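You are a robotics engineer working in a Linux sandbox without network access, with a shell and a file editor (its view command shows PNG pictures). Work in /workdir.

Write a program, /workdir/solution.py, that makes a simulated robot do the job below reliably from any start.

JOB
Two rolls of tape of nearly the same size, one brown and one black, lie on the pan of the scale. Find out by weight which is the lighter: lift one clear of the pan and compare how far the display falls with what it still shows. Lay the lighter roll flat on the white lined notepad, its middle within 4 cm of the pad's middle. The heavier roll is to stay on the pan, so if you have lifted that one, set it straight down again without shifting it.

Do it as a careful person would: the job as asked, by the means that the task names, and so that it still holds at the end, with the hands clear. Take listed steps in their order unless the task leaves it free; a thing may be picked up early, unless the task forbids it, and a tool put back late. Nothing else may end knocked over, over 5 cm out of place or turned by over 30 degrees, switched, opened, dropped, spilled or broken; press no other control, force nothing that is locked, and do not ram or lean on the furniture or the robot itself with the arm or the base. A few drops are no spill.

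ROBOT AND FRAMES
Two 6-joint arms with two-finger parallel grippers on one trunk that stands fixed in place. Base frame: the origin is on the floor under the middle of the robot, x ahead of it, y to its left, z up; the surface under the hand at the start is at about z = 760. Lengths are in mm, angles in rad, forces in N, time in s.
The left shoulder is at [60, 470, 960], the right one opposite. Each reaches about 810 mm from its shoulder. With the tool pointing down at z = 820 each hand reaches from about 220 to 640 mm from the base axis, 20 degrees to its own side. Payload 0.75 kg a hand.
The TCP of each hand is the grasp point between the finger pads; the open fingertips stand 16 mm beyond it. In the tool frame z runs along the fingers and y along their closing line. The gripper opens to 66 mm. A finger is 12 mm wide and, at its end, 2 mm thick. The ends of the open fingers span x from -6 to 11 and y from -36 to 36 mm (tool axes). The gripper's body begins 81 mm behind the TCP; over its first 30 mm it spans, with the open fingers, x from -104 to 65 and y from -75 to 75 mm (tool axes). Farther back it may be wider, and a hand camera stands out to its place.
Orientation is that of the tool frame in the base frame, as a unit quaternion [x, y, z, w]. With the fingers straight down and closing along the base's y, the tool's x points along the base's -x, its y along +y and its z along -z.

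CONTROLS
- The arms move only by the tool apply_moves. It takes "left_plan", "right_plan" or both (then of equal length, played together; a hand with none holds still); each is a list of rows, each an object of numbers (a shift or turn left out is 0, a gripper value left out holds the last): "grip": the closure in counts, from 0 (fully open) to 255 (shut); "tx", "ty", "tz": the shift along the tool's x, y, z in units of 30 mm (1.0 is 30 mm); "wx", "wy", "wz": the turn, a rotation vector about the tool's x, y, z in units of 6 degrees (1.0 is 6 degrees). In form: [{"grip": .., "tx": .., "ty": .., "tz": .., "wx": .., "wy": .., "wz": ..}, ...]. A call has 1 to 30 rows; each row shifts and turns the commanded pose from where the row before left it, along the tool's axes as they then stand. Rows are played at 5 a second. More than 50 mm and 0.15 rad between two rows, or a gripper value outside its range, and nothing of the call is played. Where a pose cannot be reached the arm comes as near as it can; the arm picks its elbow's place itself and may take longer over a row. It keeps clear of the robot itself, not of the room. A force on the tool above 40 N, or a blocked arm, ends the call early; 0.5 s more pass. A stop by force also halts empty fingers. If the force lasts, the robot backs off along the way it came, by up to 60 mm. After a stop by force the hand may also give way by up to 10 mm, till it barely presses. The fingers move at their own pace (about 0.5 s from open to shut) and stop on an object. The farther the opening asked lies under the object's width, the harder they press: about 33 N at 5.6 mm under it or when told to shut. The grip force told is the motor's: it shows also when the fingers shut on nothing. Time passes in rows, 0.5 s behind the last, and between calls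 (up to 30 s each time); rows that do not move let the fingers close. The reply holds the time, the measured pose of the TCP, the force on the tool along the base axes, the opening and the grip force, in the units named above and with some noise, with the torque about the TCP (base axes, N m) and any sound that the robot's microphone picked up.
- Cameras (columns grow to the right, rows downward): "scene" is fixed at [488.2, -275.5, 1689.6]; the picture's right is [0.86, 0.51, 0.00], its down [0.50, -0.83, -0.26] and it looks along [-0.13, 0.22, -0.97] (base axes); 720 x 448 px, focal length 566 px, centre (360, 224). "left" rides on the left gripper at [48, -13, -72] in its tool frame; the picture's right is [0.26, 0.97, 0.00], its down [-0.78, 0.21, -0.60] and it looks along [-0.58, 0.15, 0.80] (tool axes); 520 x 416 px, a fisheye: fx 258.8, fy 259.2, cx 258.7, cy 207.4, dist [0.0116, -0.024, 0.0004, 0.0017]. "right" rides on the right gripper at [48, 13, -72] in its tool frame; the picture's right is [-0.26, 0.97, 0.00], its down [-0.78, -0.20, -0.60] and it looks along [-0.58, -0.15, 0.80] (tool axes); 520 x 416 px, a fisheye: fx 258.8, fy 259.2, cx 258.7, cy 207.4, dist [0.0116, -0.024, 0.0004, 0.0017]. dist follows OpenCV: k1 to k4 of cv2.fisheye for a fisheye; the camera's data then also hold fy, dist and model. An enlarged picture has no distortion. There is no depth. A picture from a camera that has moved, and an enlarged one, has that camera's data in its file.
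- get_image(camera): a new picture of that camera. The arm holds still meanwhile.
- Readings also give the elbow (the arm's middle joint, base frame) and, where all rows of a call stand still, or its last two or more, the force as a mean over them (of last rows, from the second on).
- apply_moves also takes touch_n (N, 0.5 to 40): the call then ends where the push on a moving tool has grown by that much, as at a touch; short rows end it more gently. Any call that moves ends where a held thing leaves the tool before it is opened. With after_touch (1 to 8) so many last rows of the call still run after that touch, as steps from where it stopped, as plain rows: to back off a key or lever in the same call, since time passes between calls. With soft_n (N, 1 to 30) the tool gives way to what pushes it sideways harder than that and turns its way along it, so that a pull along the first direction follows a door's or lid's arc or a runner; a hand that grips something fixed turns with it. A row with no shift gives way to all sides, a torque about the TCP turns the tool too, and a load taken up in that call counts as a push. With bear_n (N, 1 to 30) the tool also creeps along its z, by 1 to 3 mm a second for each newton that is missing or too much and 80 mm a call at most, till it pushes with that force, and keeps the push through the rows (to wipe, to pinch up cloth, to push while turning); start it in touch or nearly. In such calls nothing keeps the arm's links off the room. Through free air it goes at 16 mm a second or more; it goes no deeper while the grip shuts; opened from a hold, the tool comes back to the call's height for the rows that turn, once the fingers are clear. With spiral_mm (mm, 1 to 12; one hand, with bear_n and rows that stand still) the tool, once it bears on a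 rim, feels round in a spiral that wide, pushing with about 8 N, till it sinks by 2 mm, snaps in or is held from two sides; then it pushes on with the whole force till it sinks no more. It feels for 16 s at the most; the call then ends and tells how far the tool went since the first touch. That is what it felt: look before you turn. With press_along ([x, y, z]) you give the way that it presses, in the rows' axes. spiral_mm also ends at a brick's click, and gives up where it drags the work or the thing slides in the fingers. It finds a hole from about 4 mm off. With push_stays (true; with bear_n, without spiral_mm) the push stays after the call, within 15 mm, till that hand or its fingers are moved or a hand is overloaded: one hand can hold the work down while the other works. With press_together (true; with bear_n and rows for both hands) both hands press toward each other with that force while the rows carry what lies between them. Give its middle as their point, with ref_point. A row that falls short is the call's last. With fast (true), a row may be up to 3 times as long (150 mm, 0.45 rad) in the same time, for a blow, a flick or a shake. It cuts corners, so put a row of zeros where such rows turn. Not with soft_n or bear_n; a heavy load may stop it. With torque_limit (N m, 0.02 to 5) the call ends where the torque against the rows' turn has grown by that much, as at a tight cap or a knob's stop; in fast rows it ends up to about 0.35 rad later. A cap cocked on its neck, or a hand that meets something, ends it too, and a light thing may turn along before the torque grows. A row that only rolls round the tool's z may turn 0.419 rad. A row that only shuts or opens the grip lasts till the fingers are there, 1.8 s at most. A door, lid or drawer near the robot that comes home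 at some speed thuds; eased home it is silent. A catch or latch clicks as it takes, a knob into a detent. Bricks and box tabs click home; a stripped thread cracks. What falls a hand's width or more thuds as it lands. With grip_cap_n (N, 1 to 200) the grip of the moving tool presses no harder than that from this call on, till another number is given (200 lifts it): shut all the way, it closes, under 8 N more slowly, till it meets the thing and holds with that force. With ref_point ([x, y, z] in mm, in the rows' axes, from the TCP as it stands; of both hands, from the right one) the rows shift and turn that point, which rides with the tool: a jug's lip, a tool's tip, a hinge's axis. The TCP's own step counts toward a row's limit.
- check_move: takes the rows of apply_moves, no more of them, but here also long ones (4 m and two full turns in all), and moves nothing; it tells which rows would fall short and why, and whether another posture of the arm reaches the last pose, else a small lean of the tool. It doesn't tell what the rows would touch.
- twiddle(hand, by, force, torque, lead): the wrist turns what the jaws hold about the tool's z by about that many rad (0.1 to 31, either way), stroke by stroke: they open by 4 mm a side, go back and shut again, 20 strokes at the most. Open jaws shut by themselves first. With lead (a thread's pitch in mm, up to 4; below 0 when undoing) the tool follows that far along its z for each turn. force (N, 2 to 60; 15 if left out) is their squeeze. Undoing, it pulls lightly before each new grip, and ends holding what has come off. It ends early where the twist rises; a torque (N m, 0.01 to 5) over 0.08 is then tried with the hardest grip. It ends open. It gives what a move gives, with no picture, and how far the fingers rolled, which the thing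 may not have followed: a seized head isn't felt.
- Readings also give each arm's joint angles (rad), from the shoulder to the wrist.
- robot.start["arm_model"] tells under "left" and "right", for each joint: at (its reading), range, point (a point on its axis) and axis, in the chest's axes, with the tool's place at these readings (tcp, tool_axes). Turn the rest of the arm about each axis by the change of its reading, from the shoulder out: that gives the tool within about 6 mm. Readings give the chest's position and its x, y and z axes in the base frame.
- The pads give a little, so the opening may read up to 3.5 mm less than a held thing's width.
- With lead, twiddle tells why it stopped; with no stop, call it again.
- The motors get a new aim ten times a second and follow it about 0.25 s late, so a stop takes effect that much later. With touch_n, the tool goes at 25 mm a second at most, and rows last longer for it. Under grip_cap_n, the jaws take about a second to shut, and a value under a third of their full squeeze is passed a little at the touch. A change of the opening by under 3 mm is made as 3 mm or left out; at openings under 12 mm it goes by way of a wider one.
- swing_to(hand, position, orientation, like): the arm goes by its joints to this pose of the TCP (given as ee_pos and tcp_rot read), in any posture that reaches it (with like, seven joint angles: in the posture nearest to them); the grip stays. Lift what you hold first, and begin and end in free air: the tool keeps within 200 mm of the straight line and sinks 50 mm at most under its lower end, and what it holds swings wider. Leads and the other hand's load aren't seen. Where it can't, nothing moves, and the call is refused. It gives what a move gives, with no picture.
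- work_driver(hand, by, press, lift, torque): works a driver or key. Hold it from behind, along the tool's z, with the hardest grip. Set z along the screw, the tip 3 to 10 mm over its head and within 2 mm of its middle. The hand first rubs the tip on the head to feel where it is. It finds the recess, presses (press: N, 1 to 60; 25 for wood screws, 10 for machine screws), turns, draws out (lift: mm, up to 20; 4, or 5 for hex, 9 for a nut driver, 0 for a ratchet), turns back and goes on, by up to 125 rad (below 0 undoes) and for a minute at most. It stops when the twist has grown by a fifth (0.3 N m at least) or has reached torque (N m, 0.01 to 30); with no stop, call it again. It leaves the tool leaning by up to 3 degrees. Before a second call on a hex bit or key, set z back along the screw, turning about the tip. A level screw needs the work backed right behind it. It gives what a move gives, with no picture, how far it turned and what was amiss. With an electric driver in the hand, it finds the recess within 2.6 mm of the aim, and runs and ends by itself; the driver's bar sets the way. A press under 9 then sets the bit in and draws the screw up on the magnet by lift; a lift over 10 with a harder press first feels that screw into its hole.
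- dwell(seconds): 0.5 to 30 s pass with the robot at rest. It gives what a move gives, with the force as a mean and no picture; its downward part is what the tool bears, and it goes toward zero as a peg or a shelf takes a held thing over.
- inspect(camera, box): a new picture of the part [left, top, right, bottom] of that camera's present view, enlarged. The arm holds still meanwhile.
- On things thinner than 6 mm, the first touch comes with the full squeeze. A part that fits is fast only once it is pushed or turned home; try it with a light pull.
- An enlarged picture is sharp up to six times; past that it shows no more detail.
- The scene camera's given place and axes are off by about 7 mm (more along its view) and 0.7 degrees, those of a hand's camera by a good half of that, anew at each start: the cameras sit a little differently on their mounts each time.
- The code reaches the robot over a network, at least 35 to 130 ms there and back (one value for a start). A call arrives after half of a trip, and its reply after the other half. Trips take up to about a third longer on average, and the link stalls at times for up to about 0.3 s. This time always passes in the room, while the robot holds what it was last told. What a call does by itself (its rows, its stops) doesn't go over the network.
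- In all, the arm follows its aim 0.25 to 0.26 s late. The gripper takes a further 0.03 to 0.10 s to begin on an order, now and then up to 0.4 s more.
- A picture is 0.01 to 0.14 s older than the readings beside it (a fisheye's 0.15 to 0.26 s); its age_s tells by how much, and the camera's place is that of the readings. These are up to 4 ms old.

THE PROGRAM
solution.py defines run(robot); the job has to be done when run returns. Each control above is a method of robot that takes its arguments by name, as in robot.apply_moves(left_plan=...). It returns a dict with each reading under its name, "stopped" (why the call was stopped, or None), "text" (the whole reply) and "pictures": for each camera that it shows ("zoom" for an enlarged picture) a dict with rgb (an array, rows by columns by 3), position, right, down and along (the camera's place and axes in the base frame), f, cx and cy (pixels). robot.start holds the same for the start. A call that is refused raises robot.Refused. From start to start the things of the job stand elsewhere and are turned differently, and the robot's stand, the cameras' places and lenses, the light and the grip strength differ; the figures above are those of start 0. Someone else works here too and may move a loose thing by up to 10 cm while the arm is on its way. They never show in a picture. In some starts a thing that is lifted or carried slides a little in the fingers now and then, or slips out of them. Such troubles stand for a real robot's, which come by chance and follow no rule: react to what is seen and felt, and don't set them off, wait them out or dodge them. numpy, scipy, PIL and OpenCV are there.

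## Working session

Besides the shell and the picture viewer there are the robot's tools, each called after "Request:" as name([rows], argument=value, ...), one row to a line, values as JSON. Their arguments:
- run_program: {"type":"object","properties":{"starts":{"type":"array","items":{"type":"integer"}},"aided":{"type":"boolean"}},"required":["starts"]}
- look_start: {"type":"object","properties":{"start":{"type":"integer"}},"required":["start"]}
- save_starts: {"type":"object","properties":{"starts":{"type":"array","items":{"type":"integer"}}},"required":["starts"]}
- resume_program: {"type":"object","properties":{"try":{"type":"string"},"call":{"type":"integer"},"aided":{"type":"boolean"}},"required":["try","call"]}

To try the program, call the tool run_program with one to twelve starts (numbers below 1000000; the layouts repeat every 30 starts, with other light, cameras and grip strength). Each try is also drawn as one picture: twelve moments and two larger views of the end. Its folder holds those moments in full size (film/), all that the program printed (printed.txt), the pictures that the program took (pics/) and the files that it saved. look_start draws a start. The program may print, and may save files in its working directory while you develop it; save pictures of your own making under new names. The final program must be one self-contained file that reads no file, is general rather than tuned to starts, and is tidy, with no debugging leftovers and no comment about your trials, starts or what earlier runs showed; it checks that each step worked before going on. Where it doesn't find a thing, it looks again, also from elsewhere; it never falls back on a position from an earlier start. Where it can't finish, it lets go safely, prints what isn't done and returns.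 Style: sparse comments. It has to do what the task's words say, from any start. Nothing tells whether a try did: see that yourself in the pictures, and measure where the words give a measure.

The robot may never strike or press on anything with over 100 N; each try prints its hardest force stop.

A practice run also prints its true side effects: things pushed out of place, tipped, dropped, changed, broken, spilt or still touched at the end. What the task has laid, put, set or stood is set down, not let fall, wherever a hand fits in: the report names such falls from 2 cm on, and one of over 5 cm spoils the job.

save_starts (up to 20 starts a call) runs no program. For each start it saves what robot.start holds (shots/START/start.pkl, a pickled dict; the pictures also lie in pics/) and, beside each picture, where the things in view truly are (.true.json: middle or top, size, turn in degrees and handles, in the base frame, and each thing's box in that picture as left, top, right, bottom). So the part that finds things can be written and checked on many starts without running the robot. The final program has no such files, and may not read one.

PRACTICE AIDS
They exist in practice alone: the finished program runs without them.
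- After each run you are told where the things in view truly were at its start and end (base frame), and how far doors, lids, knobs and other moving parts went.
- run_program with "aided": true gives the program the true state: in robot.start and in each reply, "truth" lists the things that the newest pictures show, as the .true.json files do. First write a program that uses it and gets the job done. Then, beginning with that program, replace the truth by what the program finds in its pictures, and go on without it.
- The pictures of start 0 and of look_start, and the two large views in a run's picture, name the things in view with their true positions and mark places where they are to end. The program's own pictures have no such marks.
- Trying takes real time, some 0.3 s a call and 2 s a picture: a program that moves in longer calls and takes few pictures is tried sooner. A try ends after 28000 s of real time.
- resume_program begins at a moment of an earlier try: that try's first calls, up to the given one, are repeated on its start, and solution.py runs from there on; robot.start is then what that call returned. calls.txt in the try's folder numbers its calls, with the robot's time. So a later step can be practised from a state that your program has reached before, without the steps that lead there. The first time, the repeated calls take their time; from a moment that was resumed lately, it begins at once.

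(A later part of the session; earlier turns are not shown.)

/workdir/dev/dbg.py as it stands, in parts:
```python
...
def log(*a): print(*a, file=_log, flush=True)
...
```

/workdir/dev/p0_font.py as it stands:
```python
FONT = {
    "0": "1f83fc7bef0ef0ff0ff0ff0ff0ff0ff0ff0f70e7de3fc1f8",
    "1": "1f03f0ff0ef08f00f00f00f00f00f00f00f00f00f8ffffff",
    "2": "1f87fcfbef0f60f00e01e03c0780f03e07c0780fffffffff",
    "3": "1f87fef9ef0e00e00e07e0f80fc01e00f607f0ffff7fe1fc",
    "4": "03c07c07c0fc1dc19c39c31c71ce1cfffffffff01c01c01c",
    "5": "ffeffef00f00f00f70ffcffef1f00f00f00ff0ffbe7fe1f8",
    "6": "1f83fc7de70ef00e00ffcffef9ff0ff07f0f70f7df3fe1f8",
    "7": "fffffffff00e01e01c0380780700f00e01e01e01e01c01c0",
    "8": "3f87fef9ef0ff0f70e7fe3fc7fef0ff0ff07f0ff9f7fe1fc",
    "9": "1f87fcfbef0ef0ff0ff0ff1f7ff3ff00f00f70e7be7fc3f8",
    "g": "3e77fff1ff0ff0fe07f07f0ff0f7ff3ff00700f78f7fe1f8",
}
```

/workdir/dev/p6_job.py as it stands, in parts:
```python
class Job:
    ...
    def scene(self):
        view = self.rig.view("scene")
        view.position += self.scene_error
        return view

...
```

Request:
run_program(starts=[19,41,8,1030,1044,12], aided=true)

```text
start 19: the program ran to its end; ended at 96 s after 61 calls; force stops 0; side effects: spare tape tipped; spare tape was dropped, not set down; picture: runs/025_start19/film.png
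truly, at the start (base frame, mm): brown parcel tape middle [490.0, -137.0, 889.0], turned -90.0 degrees; dispatch pad middle [374.0, 48.0, 764.0], turned -137.0 degrees; parcel scale tare button middle [346.0, -277.0, 824.0], slid to -0.0 (shut 0.0, open 2.0); duct tape middle [490.0, -297.0, 889.0], turned -90.0 degrees; parcel scale middle [490.0, -217.0, 970.0], turned -90.0 degrees; amber parcel tape middle [318.0, 329.0, 782.0], turned -90.0 degrees; shipping label middle [505.0, 115.0, 761.0], its own corners [[464.0, 52.0, 761.0], [540.0, 48.0, 761.0], [546.0, 178.0, 761.0], [470.0, 182.0, 761.0]], 100% lying open; mat grip pack middle [463.0, 301.0, 776.0], turned -93.0 degrees; mat grip pack middle [461.0, 346.0, 776.0], turned -93.0 degrees; black divider board middle [472.0, 397.0, 835.0], turned -112.0 degrees; mat grip pack middle [469.0, 345.0, 768.0], turned -93.0 degrees
truly, at the end (base frame, mm): brown parcel tape middle [479.0, -29.0, 815.0], turned 0.0 degrees; dispatch pad middle [373.0, 49.0, 764.0], turned -137.0 degrees; yellow parcel tape middle [336.0, 434.0, 784.0], turned -90.0 degrees; white ballpoint pen middle [383.0, 491.0, 766.0], turned -93.0 degrees; black divider board middle [472.0, 397.0, 835.0], turned -112.0 degrees; amber parcel tape middle [318.0, 329.0, 782.0], turned -90.0 degrees; duct tape middle [490.0, -297.0, 889.0], turned -90.0 degrees; parcel scale tare button middle [346.0, -277.0, 824.0], slid to -0.0 (shut 0.0, open 2.0); mat grip pack middle [471.0, 390.0, 776.0], turned -93.0 degrees; mat grip pack middle [461.0, 346.0, 776.0], turned -93.0 degrees; black grip box middle [497.0, 367.0, 797.0], turned -93.0 degrees; mat grip pack middle [469.0, 345.0, 768.0], turned -93.0 degrees; mat grip pack middle [463.0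, 301.0, 776.0], turned -93.0 degrees
truly, parts that move: parcel scale tare button slides from 0 (shut) to 2 (open) mm: -0 at the start, -0 to -0 on the way, -0 at the end
The brown roll weighs 200 g and the black roll 240 g.
Not done: the brown roll was not found lying flat.

start 41: the program ran to its end; ended at 57 s after 45 calls; force stops 0; side effects: none; picture: runs/025_start41/film.png
truly, at the start (base frame, mm): brown parcel tape middle [490.0, -147.0, 889.0], turned -90.0 degrees; dispatch pad middle [346.0, 54.0, 764.0], turned -114.0 degrees; parcel scale tare button middle [346.0, -287.0, 824.0], slid to -0.0 (shut 0.0, open 2.0); duct tape middle [490.0, -307.0, 889.0], turned -90.0 degrees; parcel scale middle [490.0, -227.0, 970.0], turned -90.0 degrees; shipping label middle [505.0, 115.0, 761.0], its own corners [[464.0, 52.0, 761.0], [540.0, 48.0, 761.0], [546.0, 178.0, 761.0], [470.0, 182.0, 761.0]], 100% lying open; amber parcel tape middle [318.0, 329.0, 782.0], turned -90.0 degrees
truly, at the end (base frame, mm): brown parcel tape middle [336.0, 46.0, 792.0], turned -96.0 degrees; dispatch pad middle [346.0, 54.0, 764.0], turned -114.0 degrees; yellow parcel tape middle [336.0, 434.0, 784.0], turned -90.0 degrees; black divider board middle [472.0, 397.0, 835.0], turned -111.0 degrees; parcel scale tare button middle [346.0, -287.0, 824.0], slid to -0.0 (shut 0.0, open 2.0); amber parcel tape middle [318.0, 329.0, 782.0], turned -90.0 degrees; duct tape middle [490.0, -307.0, 889.0], turned -90.0 degrees; black grip box middle [497.0, 367.0, 797.0], turned -93.0 degrees; mat grip pack middle [463.0, 301.0, 776.0], turned -93.0 degrees
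truly, parts that move: parcel scale tare button slides from 0 (shut) to 2 (open) mm: -0 at the start, -0 to -0 on the way, -0 at the end
The brown roll weighs 200 g and the black roll 240 g.
The brown roll lies 12 mm from the notepad's middle.
The black roll lies on the pan.

start 8: the program ran to its end; ended at 76 s after 58 calls; force stops 0; side effects: none; picture: runs/025_start8/film.png
truly, at the start (base frame, mm): brown parcel tape middle [440.0, -220.0, 889.0], turned -90.0 degrees; dispatch pad middle [319.0, -26.0, 764.0], turned -42.0 degrees; duct tape middle [440.0, -380.0, 889.0], turned -90.0 degrees; parcel scale tare button middle [296.0, -360.0, 824.0], slid to -0.0 (shut 0.0, open 2.0); parcel scale middle [440.0, -300.0, 970.0], turned -90.0 degrees; shipping label middle [505.0, 115.0, 761.0], its own corners [[464.0, 52.0, 761.0], [540.0, 48.0, 761.0], [546.0, 178.0, 761.0], [470.0, 182.0, 761.0]], 100% lying open; amber parcel tape middle [318.0, 329.0, 782.0], turned -90.0 degrees; mat grip pack middle [461.0, 346.0, 776.0], turned -93.0 degrees
truly, at the end (base frame, mm): brown parcel tape middle [332.0, -27.0, 792.0], turned -59.0 degrees; dispatch pad middle [327.0, -31.0, 764.0], turned -42.0 degrees; duct tape middle [440.0, -380.0, 889.0], turned -90.0 degrees; yellow parcel tape middle [336.0, 434.0, 784.0], turned -90.0 degrees; parcel scale tare button middle [296.0, -360.0, 824.0], slid to -0.0 (shut 0.0, open 2.0); black divider board middle [472.0, 397.0, 835.0], turned -111.0 degrees; amber parcel tape middle [318.0, 329.0, 782.0], turned -90.0 degrees; mat grip pack middle [471.0, 390.0, 776.0], turned -93.0 degrees; parcel scale middle [440.0, -300.0, 970.0], turned -90.0 degrees; mat grip pack middle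 [461.0, 346.0, 776.0], turned -93.0 degrees; black grip box middle [497.0, 367.0, 797.0], turned -93.0 degrees; mat grip pack middle [469.0, 345.0, 768.0], turned -93.0 degrees; mat grip pack middle [463.0, 301.0, 776.0], turned -93.0 degrees
truly, parts that move: parcel scale tare button slides from 0 (shut) to 2 (open) mm: -0 at the start, -0 to -0 on the way, -0 at the end; top drawer unit drawer slides from 0 (shut) to 455 (open) mm: 0 at the start, 0 to 0 on the way, 0 at the end
The brown roll weighs 200 g and the black roll 240 g.
The brown roll lies 11 mm from the notepad's middle.
The black roll lies on the pan.

start 1030: the program ran to its end; ended at 61 s after 49 calls; force stops 0; side effects: none; picture: runs/025_start1030/film.png
truly, at the start (base frame, mm): brown parcel tape middle [490.0, -296.0, 889.0], turned -90.0 degrees; dispatch pad middle [414.0, -55.0, 764.0], turned 20.0 degrees; duct tape middle [490.0, -456.0, 889.0], turned -90.0 degrees; parcel scale middle [490.0, -376.0, 970.0], turned -90.0 degrees; parcel scale tare button middle [346.0, -436.0, 824.0], slid to -0.0 (shut 0.0, open 2.0); shipping label middle [505.0, 115.0, 761.0], its own corners [[464.0, 52.0, 761.0], [540.0, 48.0, 761.0], [546.0, 178.0, 761.0], [470.0, 182.0, 761.0]], 100% lying open; amber parcel tape middle [318.0, 329.0, 782.0], turned -90.0 degrees; mat grip pack middle [463.0, 301.0, 776.0], turned -93.0 degrees
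truly, at the end (base frame, mm): brown parcel tape middle [411.0, -45.0, 792.0], turned -59.0 degrees; dispatch pad middle [414.0, -55.0, 764.0], turned 20.0 degrees; parcel scale tare button middle [346.0, -436.0, 824.0], slid to -0.0 (shut 0.0, open 2.0); duct tape middle [490.0, -456.0, 889.0], turned -90.0 degrees; yellow parcel tape middle [336.0, 434.0, 784.0], turned -90.0 degrees; black divider board middle [472.0, 397.0, 835.0], turned -112.0 degrees; amber parcel tape middle [318.0, 329.0, 782.0], turned -90.0 degrees; parcel scale middle [490.0, -376.0, 970.0], turned -90.0 degrees; mat grip pack middle [471.0, 390.0, 776.0], turned -93.0 degrees; mat grip pack middle [467.0, 390.0, 768.0], turned -93.0 degrees; mat grip pack middle [461.0, 346.0, 776.0], turned -93.0 degrees; black grip box middle [497.0, 367.0, 797.0], turned -93.0 degrees; mat grip pack middle [469.0, 345.0, 768.0], turned -93.0 degrees; mat grip pack middle [463.0, 301.0, 776.0], turned -93.0 degrees
truly, parts that move: parcel scale tare button slides from 0 (shut) to 2 (open) mm: -0 at the start, -0 to -0 on the way, -0 at the end
The brown roll weighs 200 g and the black roll 240 g.
The brown roll lies 11 mm from the notepad's middle.
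The black roll lies on the pan.

start 1044: the program ran to its end; ended at 68 s after 51 calls; force stops 0; side effects: none; picture: runs/025_start1044/film.png
truly, at the start (base frame, mm): brown parcel tape middle [440.0, -158.0, 889.0], turned -90.0 degrees; dispatch pad middle [256.0, 60.0, 764.0], turned -170.0 degrees; duct tape middle [440.0, -318.0, 889.0], turned -90.0 degrees; parcel scale tare button middle [296.0, -298.0, 824.0], slid to -0.0 (shut 0.0, open 2.0); parcel scale middle [440.0, -238.0, 970.0], turned -90.0 degrees; shipping label middle [455.0, 115.0, 761.0], its own corners [[414.0, 52.0, 761.0], [490.0, 48.0, 761.0], [496.0, 178.0, 761.0], [420.0, 182.0, 761.0]], 100% lying open; amber parcel tape middle [268.0, 329.0, 782.0], turned -90.0 degrees; mat grip pack middle [413.0, 301.0, 776.0], turned -93.0 degrees; mat grip pack middle [409.0, 301.0, 768.0], turned -93.0 degrees; mat grip pack middle [411.0, 346.0, 776.0], turned -93.0 degrees; black divider board middle [422.0, 397.0, 835.0], turned -111.0 degrees; mat grip pack middle [419.0, 345.0, 768.0], turned -93.0 degrees; black grip box middle [447.0, 367.0, 797.0], turned -93.0 degrees; mat grip pack middle [421.0, 390.0, 776.0], turned -93.0 degrees; yellow parcel tape middle [286.0, 434.0, 784.0], turned -90.0 degrees; mat grip pack middle [417.0, 390.0, 768.0], turned -93.0 degrees
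truly, at the end (base frame, mm): brown parcel tape middle [257.0, 53.0, 792.0], turned -15.0 degrees; dispatch pad middle [256.0, 62.0, 764.0], turned -170.0 degrees; yellow parcel tape middle [286.0, 434.0, 784.0], turned -90.0 degrees; black divider board middle [422.0, 397.0, 835.0], turned -111.0 degrees; duct tape middle [440.0, -318.0, 889.0], turned -90.0 degrees; parcel scale tare button middle [296.0, -298.0, 824.0], slid to -0.0 (shut 0.0, open 2.0); mat grip pack middle [421.0, 390.0, 776.0], turned -93.0 degrees; amber parcel tape middle [268.0, 329.0, 782.0], turned -90.0 degrees; mat grip pack middle [417.0, 390.0, 768.0], turned -93.0 degrees; black grip box middle [447.0, 367.0, 797.0], turned -93.0 degrees; mat grip pack middle [411.0, 346.0, 776.0], turned -93.0 degrees; mat grip pack middle [419.0, 345.0, 768.0], turned -93.0 degrees; mat grip pack middle [413.0, 301.0, 776.0], turned -93.0 degrees; mat grip pack middle [409.0, 301.0, 768.0], turned -93.0 degrees; orange crayon marker middle [509.0, 356.0, 774.0], turned 177.0 degrees; small white box middle [577.0, 443.0, 774.0], turned -94.0 degrees
truly, parts that move: parcel scale tare button slides from 0 (shut) to 2 (open) mm: -0 at the start, -0 to -0 on the way, -0 at the end
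The brown roll weighs 200 g and the black roll 240 g.
The brown roll lies 10 mm from the notepad's middle.
The black roll lies on the pan.

start 12: the program ran to its end; ended at 60 s after 48 calls; force stops 0; side effects: none; picture: runs/025_start12/film.png
truly, at the start (base frame, mm): brown parcel tape middle [490.0, -323.0, 889.0], turned -90.0 degrees; dispatch pad middle [333.0, -112.0, 764.0], turned -156.0 degrees; black divider board middle [472.0, 397.0, 835.0], turned -111.0 degrees; parcel scale tare button middle [346.0, -463.0, 824.0], slid to -0.0 (shut 0.0, open 2.0); yellow parcel tape middle [336.0, 434.0, 784.0], turned -90.0 degrees; mat grip pack middle [469.0, 435.0, 776.0], turned -93.0 degrees; duct tape middle [490.0, -483.0, 889.0], turned -90.0 degrees; white ballpoint pen middle [382.0, 491.0, 766.0], turned -93.0 degrees; mat grip pack middle [471.0, 390.0, 776.0], turned -93.0 degrees; mat grip pack middle [467.0, 390.0, 768.0], turned -93.0 degrees; black grip box middle [497.0, 367.0, 797.0], turned -93.0 degrees; mat grip pack middle [461.0, 346.0, 776.0], turned -93.0 degrees; parcel scale middle [490.0, -403.0, 970.0], turned -90.0 degrees; amber parcel tape middle [318.0, 329.0, 782.0], turned -90.0 degrees; white ballpoint pen middle [532.0, 473.0, 766.0], turned -91.0 degrees; mat grip pack middle [469.0, 345.0, 768.0], turned -93.0 degrees
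truly, at the end (base frame, mm): brown parcel tape middle [331.0, -114.0, 792.0], turned -66.0 degrees; dispatch pad middle [333.0, -112.0, 764.0], turned -156.0 degrees; parcel scale tare button middle [346.0, -463.0, 824.0], slid to -0.0 (shut 0.0, open 2.0); duct tape middle [490.0, -483.0, 889.0], turned -90.0 degrees; yellow parcel tape middle [336.0, 434.0, 784.0], turned -90.0 degrees; white ballpoint pen middle [382.0, 491.0, 766.0], turned -93.0 degrees; black divider board middle [472.0, 397.0, 835.0], turned -111.0 degrees; parcel scale middle [490.0, -403.0, 970.0], turned -90.0 degrees; amber parcel tape middle [318.0, 329.0, 782.0], turned -90.0 degrees; mat grip pack middle [471.0, 390.0, 776.0], turned -93.0 degrees; mat grip pack middle [467.0, 390.0, 768.0], turned -93.0 degrees; mat grip pack middle [461.0, 346.0, 776.0], turned -93.0 degrees; black grip box middle [497.0, 367.0, 797.0], turned -93.0 degrees; mat grip pack middle [469.0, 345.0, 768.0], turned -93.0 degrees; mat grip pack middle [463.0, 301.0, 776.0], turned -93.0 degrees; mat grip pack middle [459.0, 301.0, 768.0], turned -93.0 degrees
truly, parts that move: parcel scale tare button slides from 0 (shut) to 2 (open) mm: -0 at the start, -0 to -0 on the way, -0 at the end; stapler arm turns from 0 (shut) to 9 (open) degrees: -0 at the start, -0 to -0 on the way, -0 at the end
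The brown roll weighs 200 g and the black roll 240 g.
The brown roll lies 3 mm from the notepad's middle.
The black roll lies on the pan.
```

```bash
cd /workdir; sed -n '/^approach ->/,/^search_roll/p' runs/025_start19/log.txt | sed 's/duc\[[^]]*\][0-9]*//; s/dis\[.*//' | cut -c1-170 | grep -v 'read_grams\|^grams ' | head -30; python3 dev/t16.py 025; grep -h "find_held" runs/025*/log.txt; cat runs/025_start19/calls.txt | sed -n '14,30p' | cut -c1-160
```

```text
approach -> 0.936958169242516
  t21.6 r to [ 516.7 -114.5  891.7] err [-0.9  0.1 -0.7] [-0.1  0.1 -0.2] F [3.0, 1.4, 6.3] w 49.9 0.0 bro[556, -145, 889]0  
   opening 0 19.1 [ 516.  -113.6  890.8] bro[548, -152, 889]0  
  t24.9 r to [ 516.  -113.6  920.8] err [-2.1  0.8 -7.7] [-0.3  0.6  0.4] F [0.7, 0.4, -11.5] w 19.1 20.1 bro[547, -151, 911]1  
pick -> True
grams_left [] bro[547, -151, 911]1  
  t28.8 r to [ 514.4 -112.3  925.1] err [-0.1 -0.3 -2.1]  F [2.0, 1.4, -11.0] w 19.1 20.3 bro[547, -151, 921]1  
grams_left -> 240
weigh -> brown
deliver ['brown'] bro[548, -150, 923]1  
  t35.5 l to [ 280.2  560.  1070.1] err [-0.1  0.9 -5.7] [-1.7  0.3 -0.3] F [0.8, -0.5, 6.2] w 65.9 0.0 bro[549, -150, 925]1  
  find_pad fixed  (array([367.8,  51.2, 759.3]), np.float64(1.1), array([-0.2, -0.2]))
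carry [] bro[549, -150, 925]1  
slid_down [] bro[549, -150, 925]1  
  find_held_roll hand brown (array([ 552.7, -143.6,  943.4]), 0.5, array([ 2.4, -0.9]))
slid_down -> False
  !! stopped in row 13 (right hand): the held thing left the tool; the commanded pose is now the measured one []
  t39.9 r to [332.8  81.2 927.4] err [ 58.2 -60.7   5. ] [0.7 0.  1.1] F [-0.8, -0.8, 0.2] w 0.0 15.1 bro[479, -29, 815]90  
set_down [] bro[479, -29, 815]90  
let_go [] bro[479, -29, 815]90  
  t41.2 r to [391.   20.5 972.4] err [-0.4  0.4  6.6]  F [0.2, 1.3, -9.5] w 0.0 15.4 bro[479, -29, 815]90  
set_down -> False
carry -> False
  t42.2 r to [ 390.6   20.9 1000. ] err [0.2 0.1 0.1]  F [0.4, 1.0, -9.3] w 0.0 15.2 bro[479, -29, 815]90  
  t47.0 r to [ 280.  -560.  1070.1] err [ 0.7 -0.1  0.3] [ 1.4 -0.6  0.5] F [-6.6, 3.6, -8.6] w 0.0 15.1 bro[479, -29, 815]90  
search_roll ['brown'] bro[479, -29, 815]90  
025_start19 t39.9 slide 0 -> 116 tilt 1 90 w ('0.0', '15.1') roll z 815.0
6 holds; tcp above roll centre at closing 0.6333333333333068 5.85481757947152
  find_held_roll hand brown (array([ 495.5, -297.3,  957.9]), 0.52, array([ 0.2, -6.2]))
  find_held_roll hand brown (array([ 442.2, -158.9,  951.7]), 0.29, array([ 2.7, -0.3]))
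  find_held_roll hand brown (array([ 484.5, -327.3,  958.8]), 0.64, array([ 0.4, -0.8]))
  find_held_roll hand brown (array([ 552.7, -143.6,  943.4]), 0.5, array([ 2.4, -0.9]))
  find_held_roll hand brown (array([ 480.6, -167.6,  960.5]), 0.56, array([ 0.9, -2. ]))
  find_held_roll hand brown (array([ 456.9, -230.1,  953.6]), 0.34, array([ 0.4, -3.1]))
14 14.2 s apply_moves
15 14.3 s get_image
16 16.3 s apply_moves
17 16.4 s get_image
18 18.0 s apply_moves
19 18.1 s get_image
20 21.6 s apply_moves
21 23.3 s apply_moves
22 24.9 s apply_moves
23 26.1 s dwell
24 26.2 s inspect
25 27.4 s dwell
26 27.5 s inspect
27 28.8 s apply_moves
28 29.9 s dwell
29 30.1 s inspect
30 31.3 s dwell
```

```bash
cd /workdir; for d in runs/021_start* runs/022_start*; do python3 - "$d" <<'EOF'
import sys,re
L=open(sys.argv[1]+'/log.txt').read().split('\n')
i=[k for k,l in enumerate(L) if l.startswith('INJECT')][0]
b=re.findall(r'bro\[([^\]]*)\](\d+)',L[i-1])[0]; a=[re.findall(r'bro\[([^\]]*)\](\d+)',l) for l in L[i:] if 'bro[' in l][0][0]
duc=[re.findall(r'duc\[([^\]]*)\]',l) for l in L if 'duc[' in l][0][0]
f=lambda s:[int(v) for v in s.split(',')]
sx,sy=f(duc)[0],f(duc)[1]+80
print(sys.argv[1][5:],[f(b[0])[0]-sx,f(b[0])[1]-sy,f(b[0])[2]],'->',[f(a[0])[0]-sx,f(a[0])[1]-sy,f(a[0])[2]],a[1])
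EOF
done
python3 - <<'EOF'
import glob,cv2,numpy as np
ims=[]
for d in ['021_start5','022_start7','022_start20','025_start19']:
    f=sorted(glob.glob(f'/workdir/runs/{d}/pics/*scene.png'))[-1]; print(f)
    ims.append(cv2.imread(f)[100:448,180:620])
cv2.imwrite('/workdir/dev/a.png',np.vstack([np.hstack(ims[:2]),np.hstack(ims[2:])]))
EOF
```

```text
021_start4 [-34, 131, 939] -> [-35, 131, 889] 0
021_start5 [-59, 148, 930] -> [-99, 182, 816] 93
021_start6 [-161, 226, 995] -> [-159, 225, 792] 0
021_start7 [-122, 218, 934] -> [-111, 207, 790] 7
021_start8 [-7, 180, 1009] -> [-59, 396, 784] 0
021_start9 [-110, 220, 931] -> [-107, 209, 791] 7
022_start10 [-27, 199, 996] -> [-5, 340, 790] 174
022_start13 [-85, 200, 1007] -> [-46, 369, 789] 5
022_start15 [-95, 219, 929] -> [-96, 207, 789] 5
022_start16 [-109, 256, 928] -> [-106, 259, 792] 0
022_start17 [-40, 141, 987] -> [-39, 139, 889] 0
022_start18 [-31, 165, 989] -> [-14, 331, 789] 175
022_start20 [-82, 214, 930] -> [-83, 247, 815] 90
022_start21 [-116, 189, 932] -> [-159, 216, 792] 180
022_start7 [-110, 202, 923] -> [-111, 193, 820] 76
022_start9 [-98, 203, 933] -> [-94, 258, 792] 180
/workdir/runs/021_start5/pics/041_scene.png
/workdir/runs/022_start7/pics/041_scene.png
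/workdir/runs/022_start20/pics/042_scene.png
/workdir/runs/025_start19/pics/048_scene.png
```

View /workdir/dev/a.png

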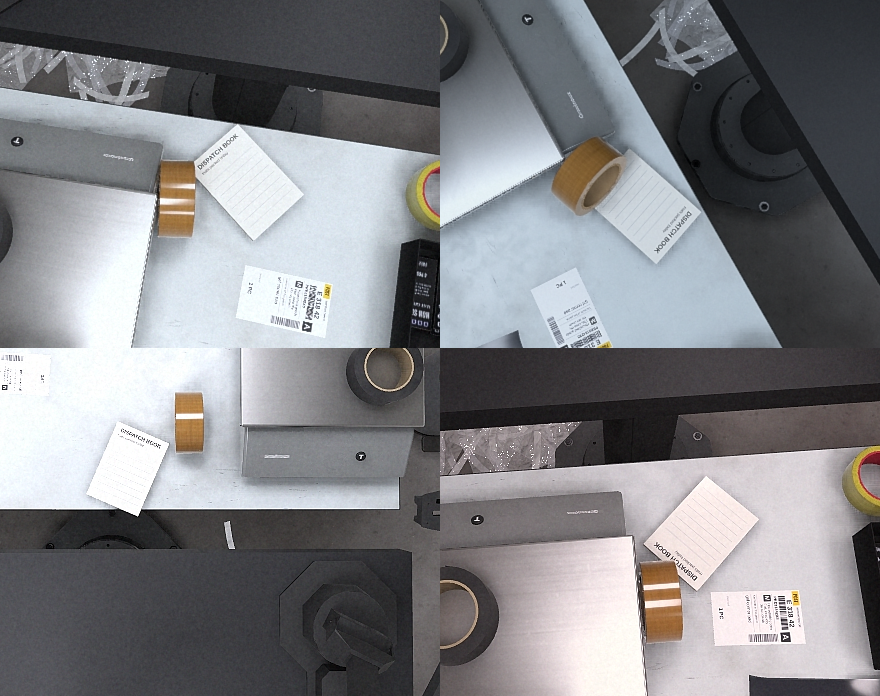

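```bash
cd /workdir && ls dev | head -80 && wc -l dev/p*.py && cat dev/build.py && cat dev/p0_head.py dev/p1_vision.py
```

```text
a.png
b.png
base0.py
build.py
dbg.py
draw.py
exp1.py
exp2.py
exp3.py
expS.py
injA.py
injB.py
injC.py
injD.py
kin.py
m_right0.png
m_right1.png
m_right2.png
m_right3.png
m_scene0.png
m_scene1.png
m_scene2.png
m_scene3.png
mont.py
p0_font.py
p0_head.py
p1_old.py
p1_vision.py
p2_pad.py
p3_display.py
p4_arm.py
p5_plan.py
p6_job.py
snap.py
sum.py
t1.py
t10.py
t11.py
t12.py
t13.py
t14.py
t15.py
t16.py
t17.py
t18.py
t19.py
t2.py
t3.py
t4.py
t5.py
t6.py
t7.py
t8.py
t9.py
util.py
   13 dev/p0_font.py
   71 dev/p0_head.py
  186 dev/p1_old.py
  204 dev/p1_vision.py
   87 dev/p2_pad.py
   66 dev/p3_display.py
  198 dev/p4_arm.py
   81 dev/p5_plan.py
  286 dev/p6_job.py
 1192 total
import sys,re
d='/workdir/dev/'
parts=['p0_head','p1_vision','p2_pad','p3_display','p4_arm','p5_plan','p6_job']
def source(extra=()):
    s='\n\n\n'.join(open(d+p+'.py').read().strip('\n') for p in parts+list(extra))+'\n'
    return s.replace('@FONT@',open(d+'p0_font.py').read().strip('\n'))
if __name__=='__main__':
    open('/workdir/solution.py','w').write(source(sys.argv[1:]))
    compile(source(sys.argv[1:]),'s','exec')
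"""Weigh two rolls of tape against each other and lay the lighter one on the notepad.

The right hand takes a roll by its wall; the left hand's camera reads the display.
Lengths are in mm, angles in rad. A roll's place is the middle of its top face.
"""
from collections import namedtuple

import cv2
import numpy as np
from scipy.ndimage import maximum_filter
from scipy.spatial.transform import Rotation

UP = np.array([0.0, 0.0, 1.0])
PAD_Z, PAN_Z = 768.0, 865.0
PAD_HALF, PAD_DRIFT = np.array([74.0, 52.5]), 160.0
ROLL_HEIGHT, BORE, CORE = 48.0, 38.0, 41.0
RADIUS = {"brown": 54.3, "black": 57.5}
OTHER = {"brown": "black", "black": "brown"}
BENCH = ((200.0, 760.0), (-700.0, 330.0))
GRIP_DEPTH, GRIP_OPENING = 16.0, 50.0
TRIES = 8

# Corners of the scale's pan, sloping front, pole and display, from the middle of the rolls.
SCALE_BOXES = np.array([[(-100, -165, 0), (185, 165, PAN_Z)],
                        [(-145, -165, 0), (-100, 165, 850)],
                        [(-190, -165, 0), (-145, 165, 825)],
                        [(130, -25, 0), (185, 25, 1070)],
                        [(125, -90, 1060), (190, 90, 1190)]])
DISPLAY = np.array([135.0, 0.0, 1125.0])
BASE_PLATE = ((-200, -700, 0), (185, 700, 840))

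# The display's characters, 12 by 16 bits each.
@FONT@

Sighting = namedtuple("Sighting", "place axes support")
Hold = namedtuple("Hold", "hand grip yaw place")


class Unfinished(Exception):
    pass


def unit(v):
    return v / (np.linalg.norm(v, axis=-1, keepdims=True) + 1e-9)


def turn(rotvec):
    return cv2.Rodrigues(np.asarray(rotvec, float))[0]


def rotvec(matrix):
    return Rotation.from_matrix(matrix).as_rotvec()


def heading(yaw):
    return np.array([np.cos(yaw), np.sin(yaw), 0.0])


def bearing(v):
    return np.arctan2(v[1], v[0])


def apart(a, b):
    return np.hypot(*(a - b)[:2])


def tool_axes(yaw, lean):
    """Fingers down, leaning by `lean` toward `yaw`, closing level and across it."""
    return turn(UP * yaw) @ turn([0, np.pi - lean, 0])


class View:
    """A picture with its camera; `marks` holds log brightness and warmth of colour."""

    def __init__(self, picture):
        self.data = picture
        self.position = np.array(picture["position"], float)
        self.axes = Rotation.from_matrix(
            np.array([picture[k] for k in ("right", "down", "along")]).T).as_matrix()
        self.fisheye = picture.get("model") == "fisheye"
        rgb = picture["rgb"].astype(np.float32)
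        grey = rgb.mean(2)
        unclipped = rgb.max(2) < 250
        white = rgb[unclipped & (grey >= np.percentile(grey[unclipped], 75))].mean(0)
        self.white = np.percentile(grey, 90)
        self.rgb = rgb * (white.mean() / white)
        warmth = 3 * (self.rgb[..., 0] - self.rgb[..., 2]) / (self.rgb.sum(2) + 60)
        self.marks = cv2.GaussianBlur(np.dstack([np.log(grey + 20), warmth]), (0, 0), 0.7)

    def project(self, points):
        x, y, z = np.moveaxis((points - self.position) @ self.axes, -1, 0)
        if self.fisheye:
            r = np.hypot(x, y) + 1e-9
            t = np.arctan2(r, z)
            gain = t * np.polyval([*self.data["dist"][::-1], 1], t * t) / r
            gain = np.where(t < 1.0, gain, 1e3)
        else:
            gain = 1 / np.maximum(z, 1e-3)
        return np.stack([self.data["cx"] + self.data["f"] * x * gain,
                         self.data["cy"] + self.data.get("fy", self.data["f"]) * y * gain], -1)

    def ray(self, pixel):
        xy = (np.asarray(pixel) - (self.data["cx"], self.data["cy"])) / self.data["f"]
        if self.fisheye:
            t = np.linspace(0, 1.3, 200)
            bent = t * np.polyval([*self.data["dist"][::-1], 1], t * t)
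            xy = unit(xy) * np.tan(np.interp(np.linalg.norm(xy), bent, t))
        return self.axes @ unit(np.append(xy, 1))

    def inside(self, pixels):
        return ((pixels > 1) & (pixels < np.array(self.rgb.shape[1::-1]) - 2)).all(-1)

    @staticmethod
    def sample(image, pixels):
        grid = np.clip(pixels, -1, 5000).astype(np.float32)
        return cv2.remap(image, grid, None, cv2.INTER_LINEAR, borderMode=cv2.BORDER_REPLICATE)


def fit_outline(view, outline, place, axes, spans, give):
    """Fit a thing's edges to the picture and return a Sighting.

    outline(place, axes) gives points, their tangents, the way inward and the change of
    the marks to expect that way. `spans` are the search widths in mm, wide to narrow;
    `give` is how far the height and the tilt may be expected to be off.
    """
    height, upright = place[2], axes[:, 2]
    for span in spans:
        points, tangents, inward, expected = outline(place, axes)
        pixels = view.project(points)
        normals = unit(view.project(points + tangents) - pixels)[:, ::-1] * (1, -1)
        normals *= np.sign(((view.project(points + inward) - pixels) * normals).sum(1))[:, None]
        per_mm = view.data["f"] / np.linalg.norm(place - view.position)
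        reach = max(span * per_mm, 2.0)
        steps = np.linspace(-reach, reach, 41)
        line = pixels[:, None] + steps[:, None] * normals[:, None]
        across = max(1.0, 0.7 * per_mm) * normals[:, None]
        change = view.sample(view.marks, line + across) - view.sample(view.marks, line - across)
        answer = (change * expected[:, None]).sum(2)
        peak = (answer == maximum_filter(answer, (1, 5))) & (np.abs(steps) < reach)
        answer = np.where(peak, np.clip(answer, 0, None), 0)
        best = (np.sqrt(answer) * np.exp(-0.5 * (steps / reach) ** 2)).argmax(1)
        strength = np.minimum(answer[np.arange(len(best)), best] / 0.12, 1) * view.inside(pixels)
        found = steps[best]

        def moved(delta):
            return place + delta[:3] + (points - place) @ turn(delta[3:]).T

        slopes = np.stack([((view.project(moved(d)) - pixels) * normals).sum(1) / d.sum()
                           for d in np.diag([0.1] * 3 + [1e-3] * 3)], 1)
        slopes = np.clip(slopes, -1e3, 1e3)
        firmness = np.array([1 / 60, 1 / 60, 1 / give[0], 1 / give[1], 1 / give[1], 3])
        offset = np.r_[0, 0, height - place[2], np.cross(axes[:, 2], upright)[:2], 0]
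        delta = np.zeros(6)
        for width in np.geomspace(reach, max(0.8, reach / 5), 6):
            weights = strength / (1 + ((found - slopes @ delta) / width) ** 2) ** 2 / width ** 2 / 6
            delta = np.linalg.solve(slopes.T * weights @ slopes + np.diag(firmness ** 2),
                                    slopes.T * weights @ found + firmness ** 2 * offset)
        place, axes = place + delta[:3], turn(delta[3:]) @ axes
    close = np.abs(found - slopes @ delta) < max(1.0, 1.2 * per_mm)
    return Sighting(place, axes, float((strength * close).mean()))


def glare(view, marks):
    """How much these marks look like glossy tape that mirrors a lamp to the far camera."""
    bright = np.clip((marks[..., 0] - np.log(view.white + 20) + 0.25) / 0.1, 0, 1)
    return bright * np.clip((0.35 - marks[..., 1]) / 0.15, 0, 1) * (not view.fisheye)


def roll_outline(view, name):
    radius, eye = RADIUS[name], view.position
    body = (0, 1) if name == "brown" else (-1, 0)

    def outline(place, axes):
        up = axes[:, 2]
        above = (eye - place) @ up
        aside = eye - place - above * up
        front, reach = unit(aside), np.linalg.norm(aside)
        left = np.cross(up, front)
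        angle = np.arange(48)[:, None] * np.pi / 24
        out = np.cos(angle) * front + np.sin(angle) * left
        along = np.cross(up, out)
        near = np.cos(angle[:, 0]) * reach > radius
        depth = ROLL_HEIGHT / max(above, 1)
        floor_behind = np.linalg.norm(BORE * out + (BORE * out - aside) * depth, axis=1) < BORE
        foot_seen = np.linalg.norm(BORE * out + aside * depth, axis=1) < (BORE - 2) * (1 + depth)
        face = view.sample(view.marks, view.project(place + out * (CORE + radius) / 2)[None])[0]
        white = (glare(view, face) > 0.5) & (name == "brown")
        circles = [(radius, 0, ~near & ~white, body), (radius, ROLL_HEIGHT, near, body),
                   (CORE, 0, ~white, (1, -1) if name == "brown" else (1, 0)),
                   (CORE, 0, white, (-1, 1)),
                   (BORE, 0, floor_behind, (0, -1)), (BORE, 0, ~floor_behind, (-1, 0)),
                   (BORE, ROLL_HEIGHT, foot_seen, (0, -1))]
        parts = [(place + r * out[k] - drop * up, along[k], -out[k], np.tile(e, (k.sum(), 1)))
                 for r, drop, k, e in circles]
        if reach > 1.5 * radius:
            drops = np.linspace(6, ROLL_HEIGHT - 6, 5)[:, None]
            for side in (-1, 1):
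                limb = radius / reach * front + side * np.sqrt(1 - (radius / reach) ** 2) * left
                parts.append((place + radius * limb - drops * up,
                              *(np.tile(v, (5, 1)) for v in (up, -limb, body))))
        return [np.concatenate(column) for column in zip(*parts)]

    return outline


def tape_colour(view, name):
    """How much each pixel looks like that tape, from 0 to 1."""
    red, green, blue = np.moveaxis(cv2.blur(view.rgb, (3, 3)), -1, 0)
    if name == "black":
        dark = np.clip((0.62 - green / view.white) / 0.15, 0, 1)
        return dark * np.clip((0.4 - np.abs(view.marks[..., 1])) / 0.2, 0, 1)
    hue = (green - blue) / np.maximum(red - blue, 1)
    orange = np.clip((0.3 - np.abs(hue - 0.5)) / 0.1, 0, 1)
    warm = np.clip((view.marks[..., 1] - 0.15) / 0.35, 0, 1)
    return np.maximum(orange * warm, 0.5 * glare(view, view.marks))


def grid_peaks(score, count):
    rows, columns = np.nonzero((score == maximum_filter(score, 5)) & (score > 0))
    order = np.argsort(-score[rows, columns])[:count]
    return zip(rows[order], columns[order])


def search_grid(near, within, z, pitch):
    limits = BENCH if near is None else [(c - within, c + within) for c in near[:2]]
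    x, y = np.meshgrid(*(np.arange(a, b, pitch) for a, b in limits))
    return np.dstack([x, y, np.full_like(x, z)])


def roll_verdict(view, name, sighting, colour):
    """The sighting if its top has the tape's colour and its edges are there, else None."""
    ring = np.array([heading(a) for a in np.arange(32) * np.pi / 16]) @ sighting.axes.T
    pixels = view.project(sighting.place + ring * (CORE + RADIUS[name]) / 2)
    share = (view.sample(colour, pixels[None])[0] * view.inside(pixels)).mean()
    return sighting if share > 0.3 and sighting.support > 0.4 else None


def find_roll(view, name, floor, near=None, within=140):
    """Look for a roll lying flat on a surface at height `floor`."""
    colour = tape_colour(view, name).astype(np.float32)
    grid = search_grid(near, within, floor + ROLL_HEIGHT, 5.0)
    centres = grid.reshape(-1, 1, 3)
    out = np.array([heading(a) for a in np.arange(20) * np.pi / 10])
    radius = RADIUS[name]
    near_side = ((view.position - centres) * out).sum(2) > radius

    def look(image, r, drop=0.0):
        pixels = view.project(centres + r * out - np.multiply.outer(drop, UP))
        return view.sample(image, pixels), view.inside(pixels)

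    top, seen = look(colour, (CORE + radius) / 2)
    face = look(view.marks, (CORE + radius) / 2)[0]
    around = look(view.marks, radius + 8, near_side * ROLL_HEIGHT)[0]
    hole = look(view.marks, BORE - 4)[0]
    if name == "brown":
        warmer_core = np.maximum(look(view.marks, BORE + 1)[0], hole)[..., 1] - face[..., 1]
        outer = np.maximum((face - around)[..., 1], glare(view, face) * warmer_core)
        inner = np.maximum(np.abs(hole - face).sum(2), glare(view, face) * warmer_core)
    else:
        outer, inner = (around - face)[..., 0], (hole - face).sum(2)
    score = (seen * (0.3 + top) * np.clip(outer / 0.4, 0, 1)).mean(1) \
        * (seen * (0.3 + top) * np.clip(inner / 0.4, 0, 1)).mean(1)
    give = (25, 0.09) if view.fisheye else (8, 0.012)
    outline = roll_outline(view, name)
    fits = [fit_outline(view, outline, grid[k], np.eye(3), (12, 9, 6, 4, 3, 2, 2), give)
            for k in grid_peaks(score.reshape(grid.shape[:2]), 5)]
    fits = [f for f in fits if roll_verdict(view, name, f, colour)]
    return max(fits, key=lambda f: f.support, default=None)


def find_held_roll(view, name, due):
    """Fit a roll in the fingers, at the place where it is due or below it."""
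    outline = roll_outline(view, name)
    return max((fit_outline(view, outline, due - drop * UP, np.eye(3), (6, 5, 4, 3, 2, 2), (10, 0.12))
                for drop in range(0, 40, 8)), key=lambda f: f.support)
```

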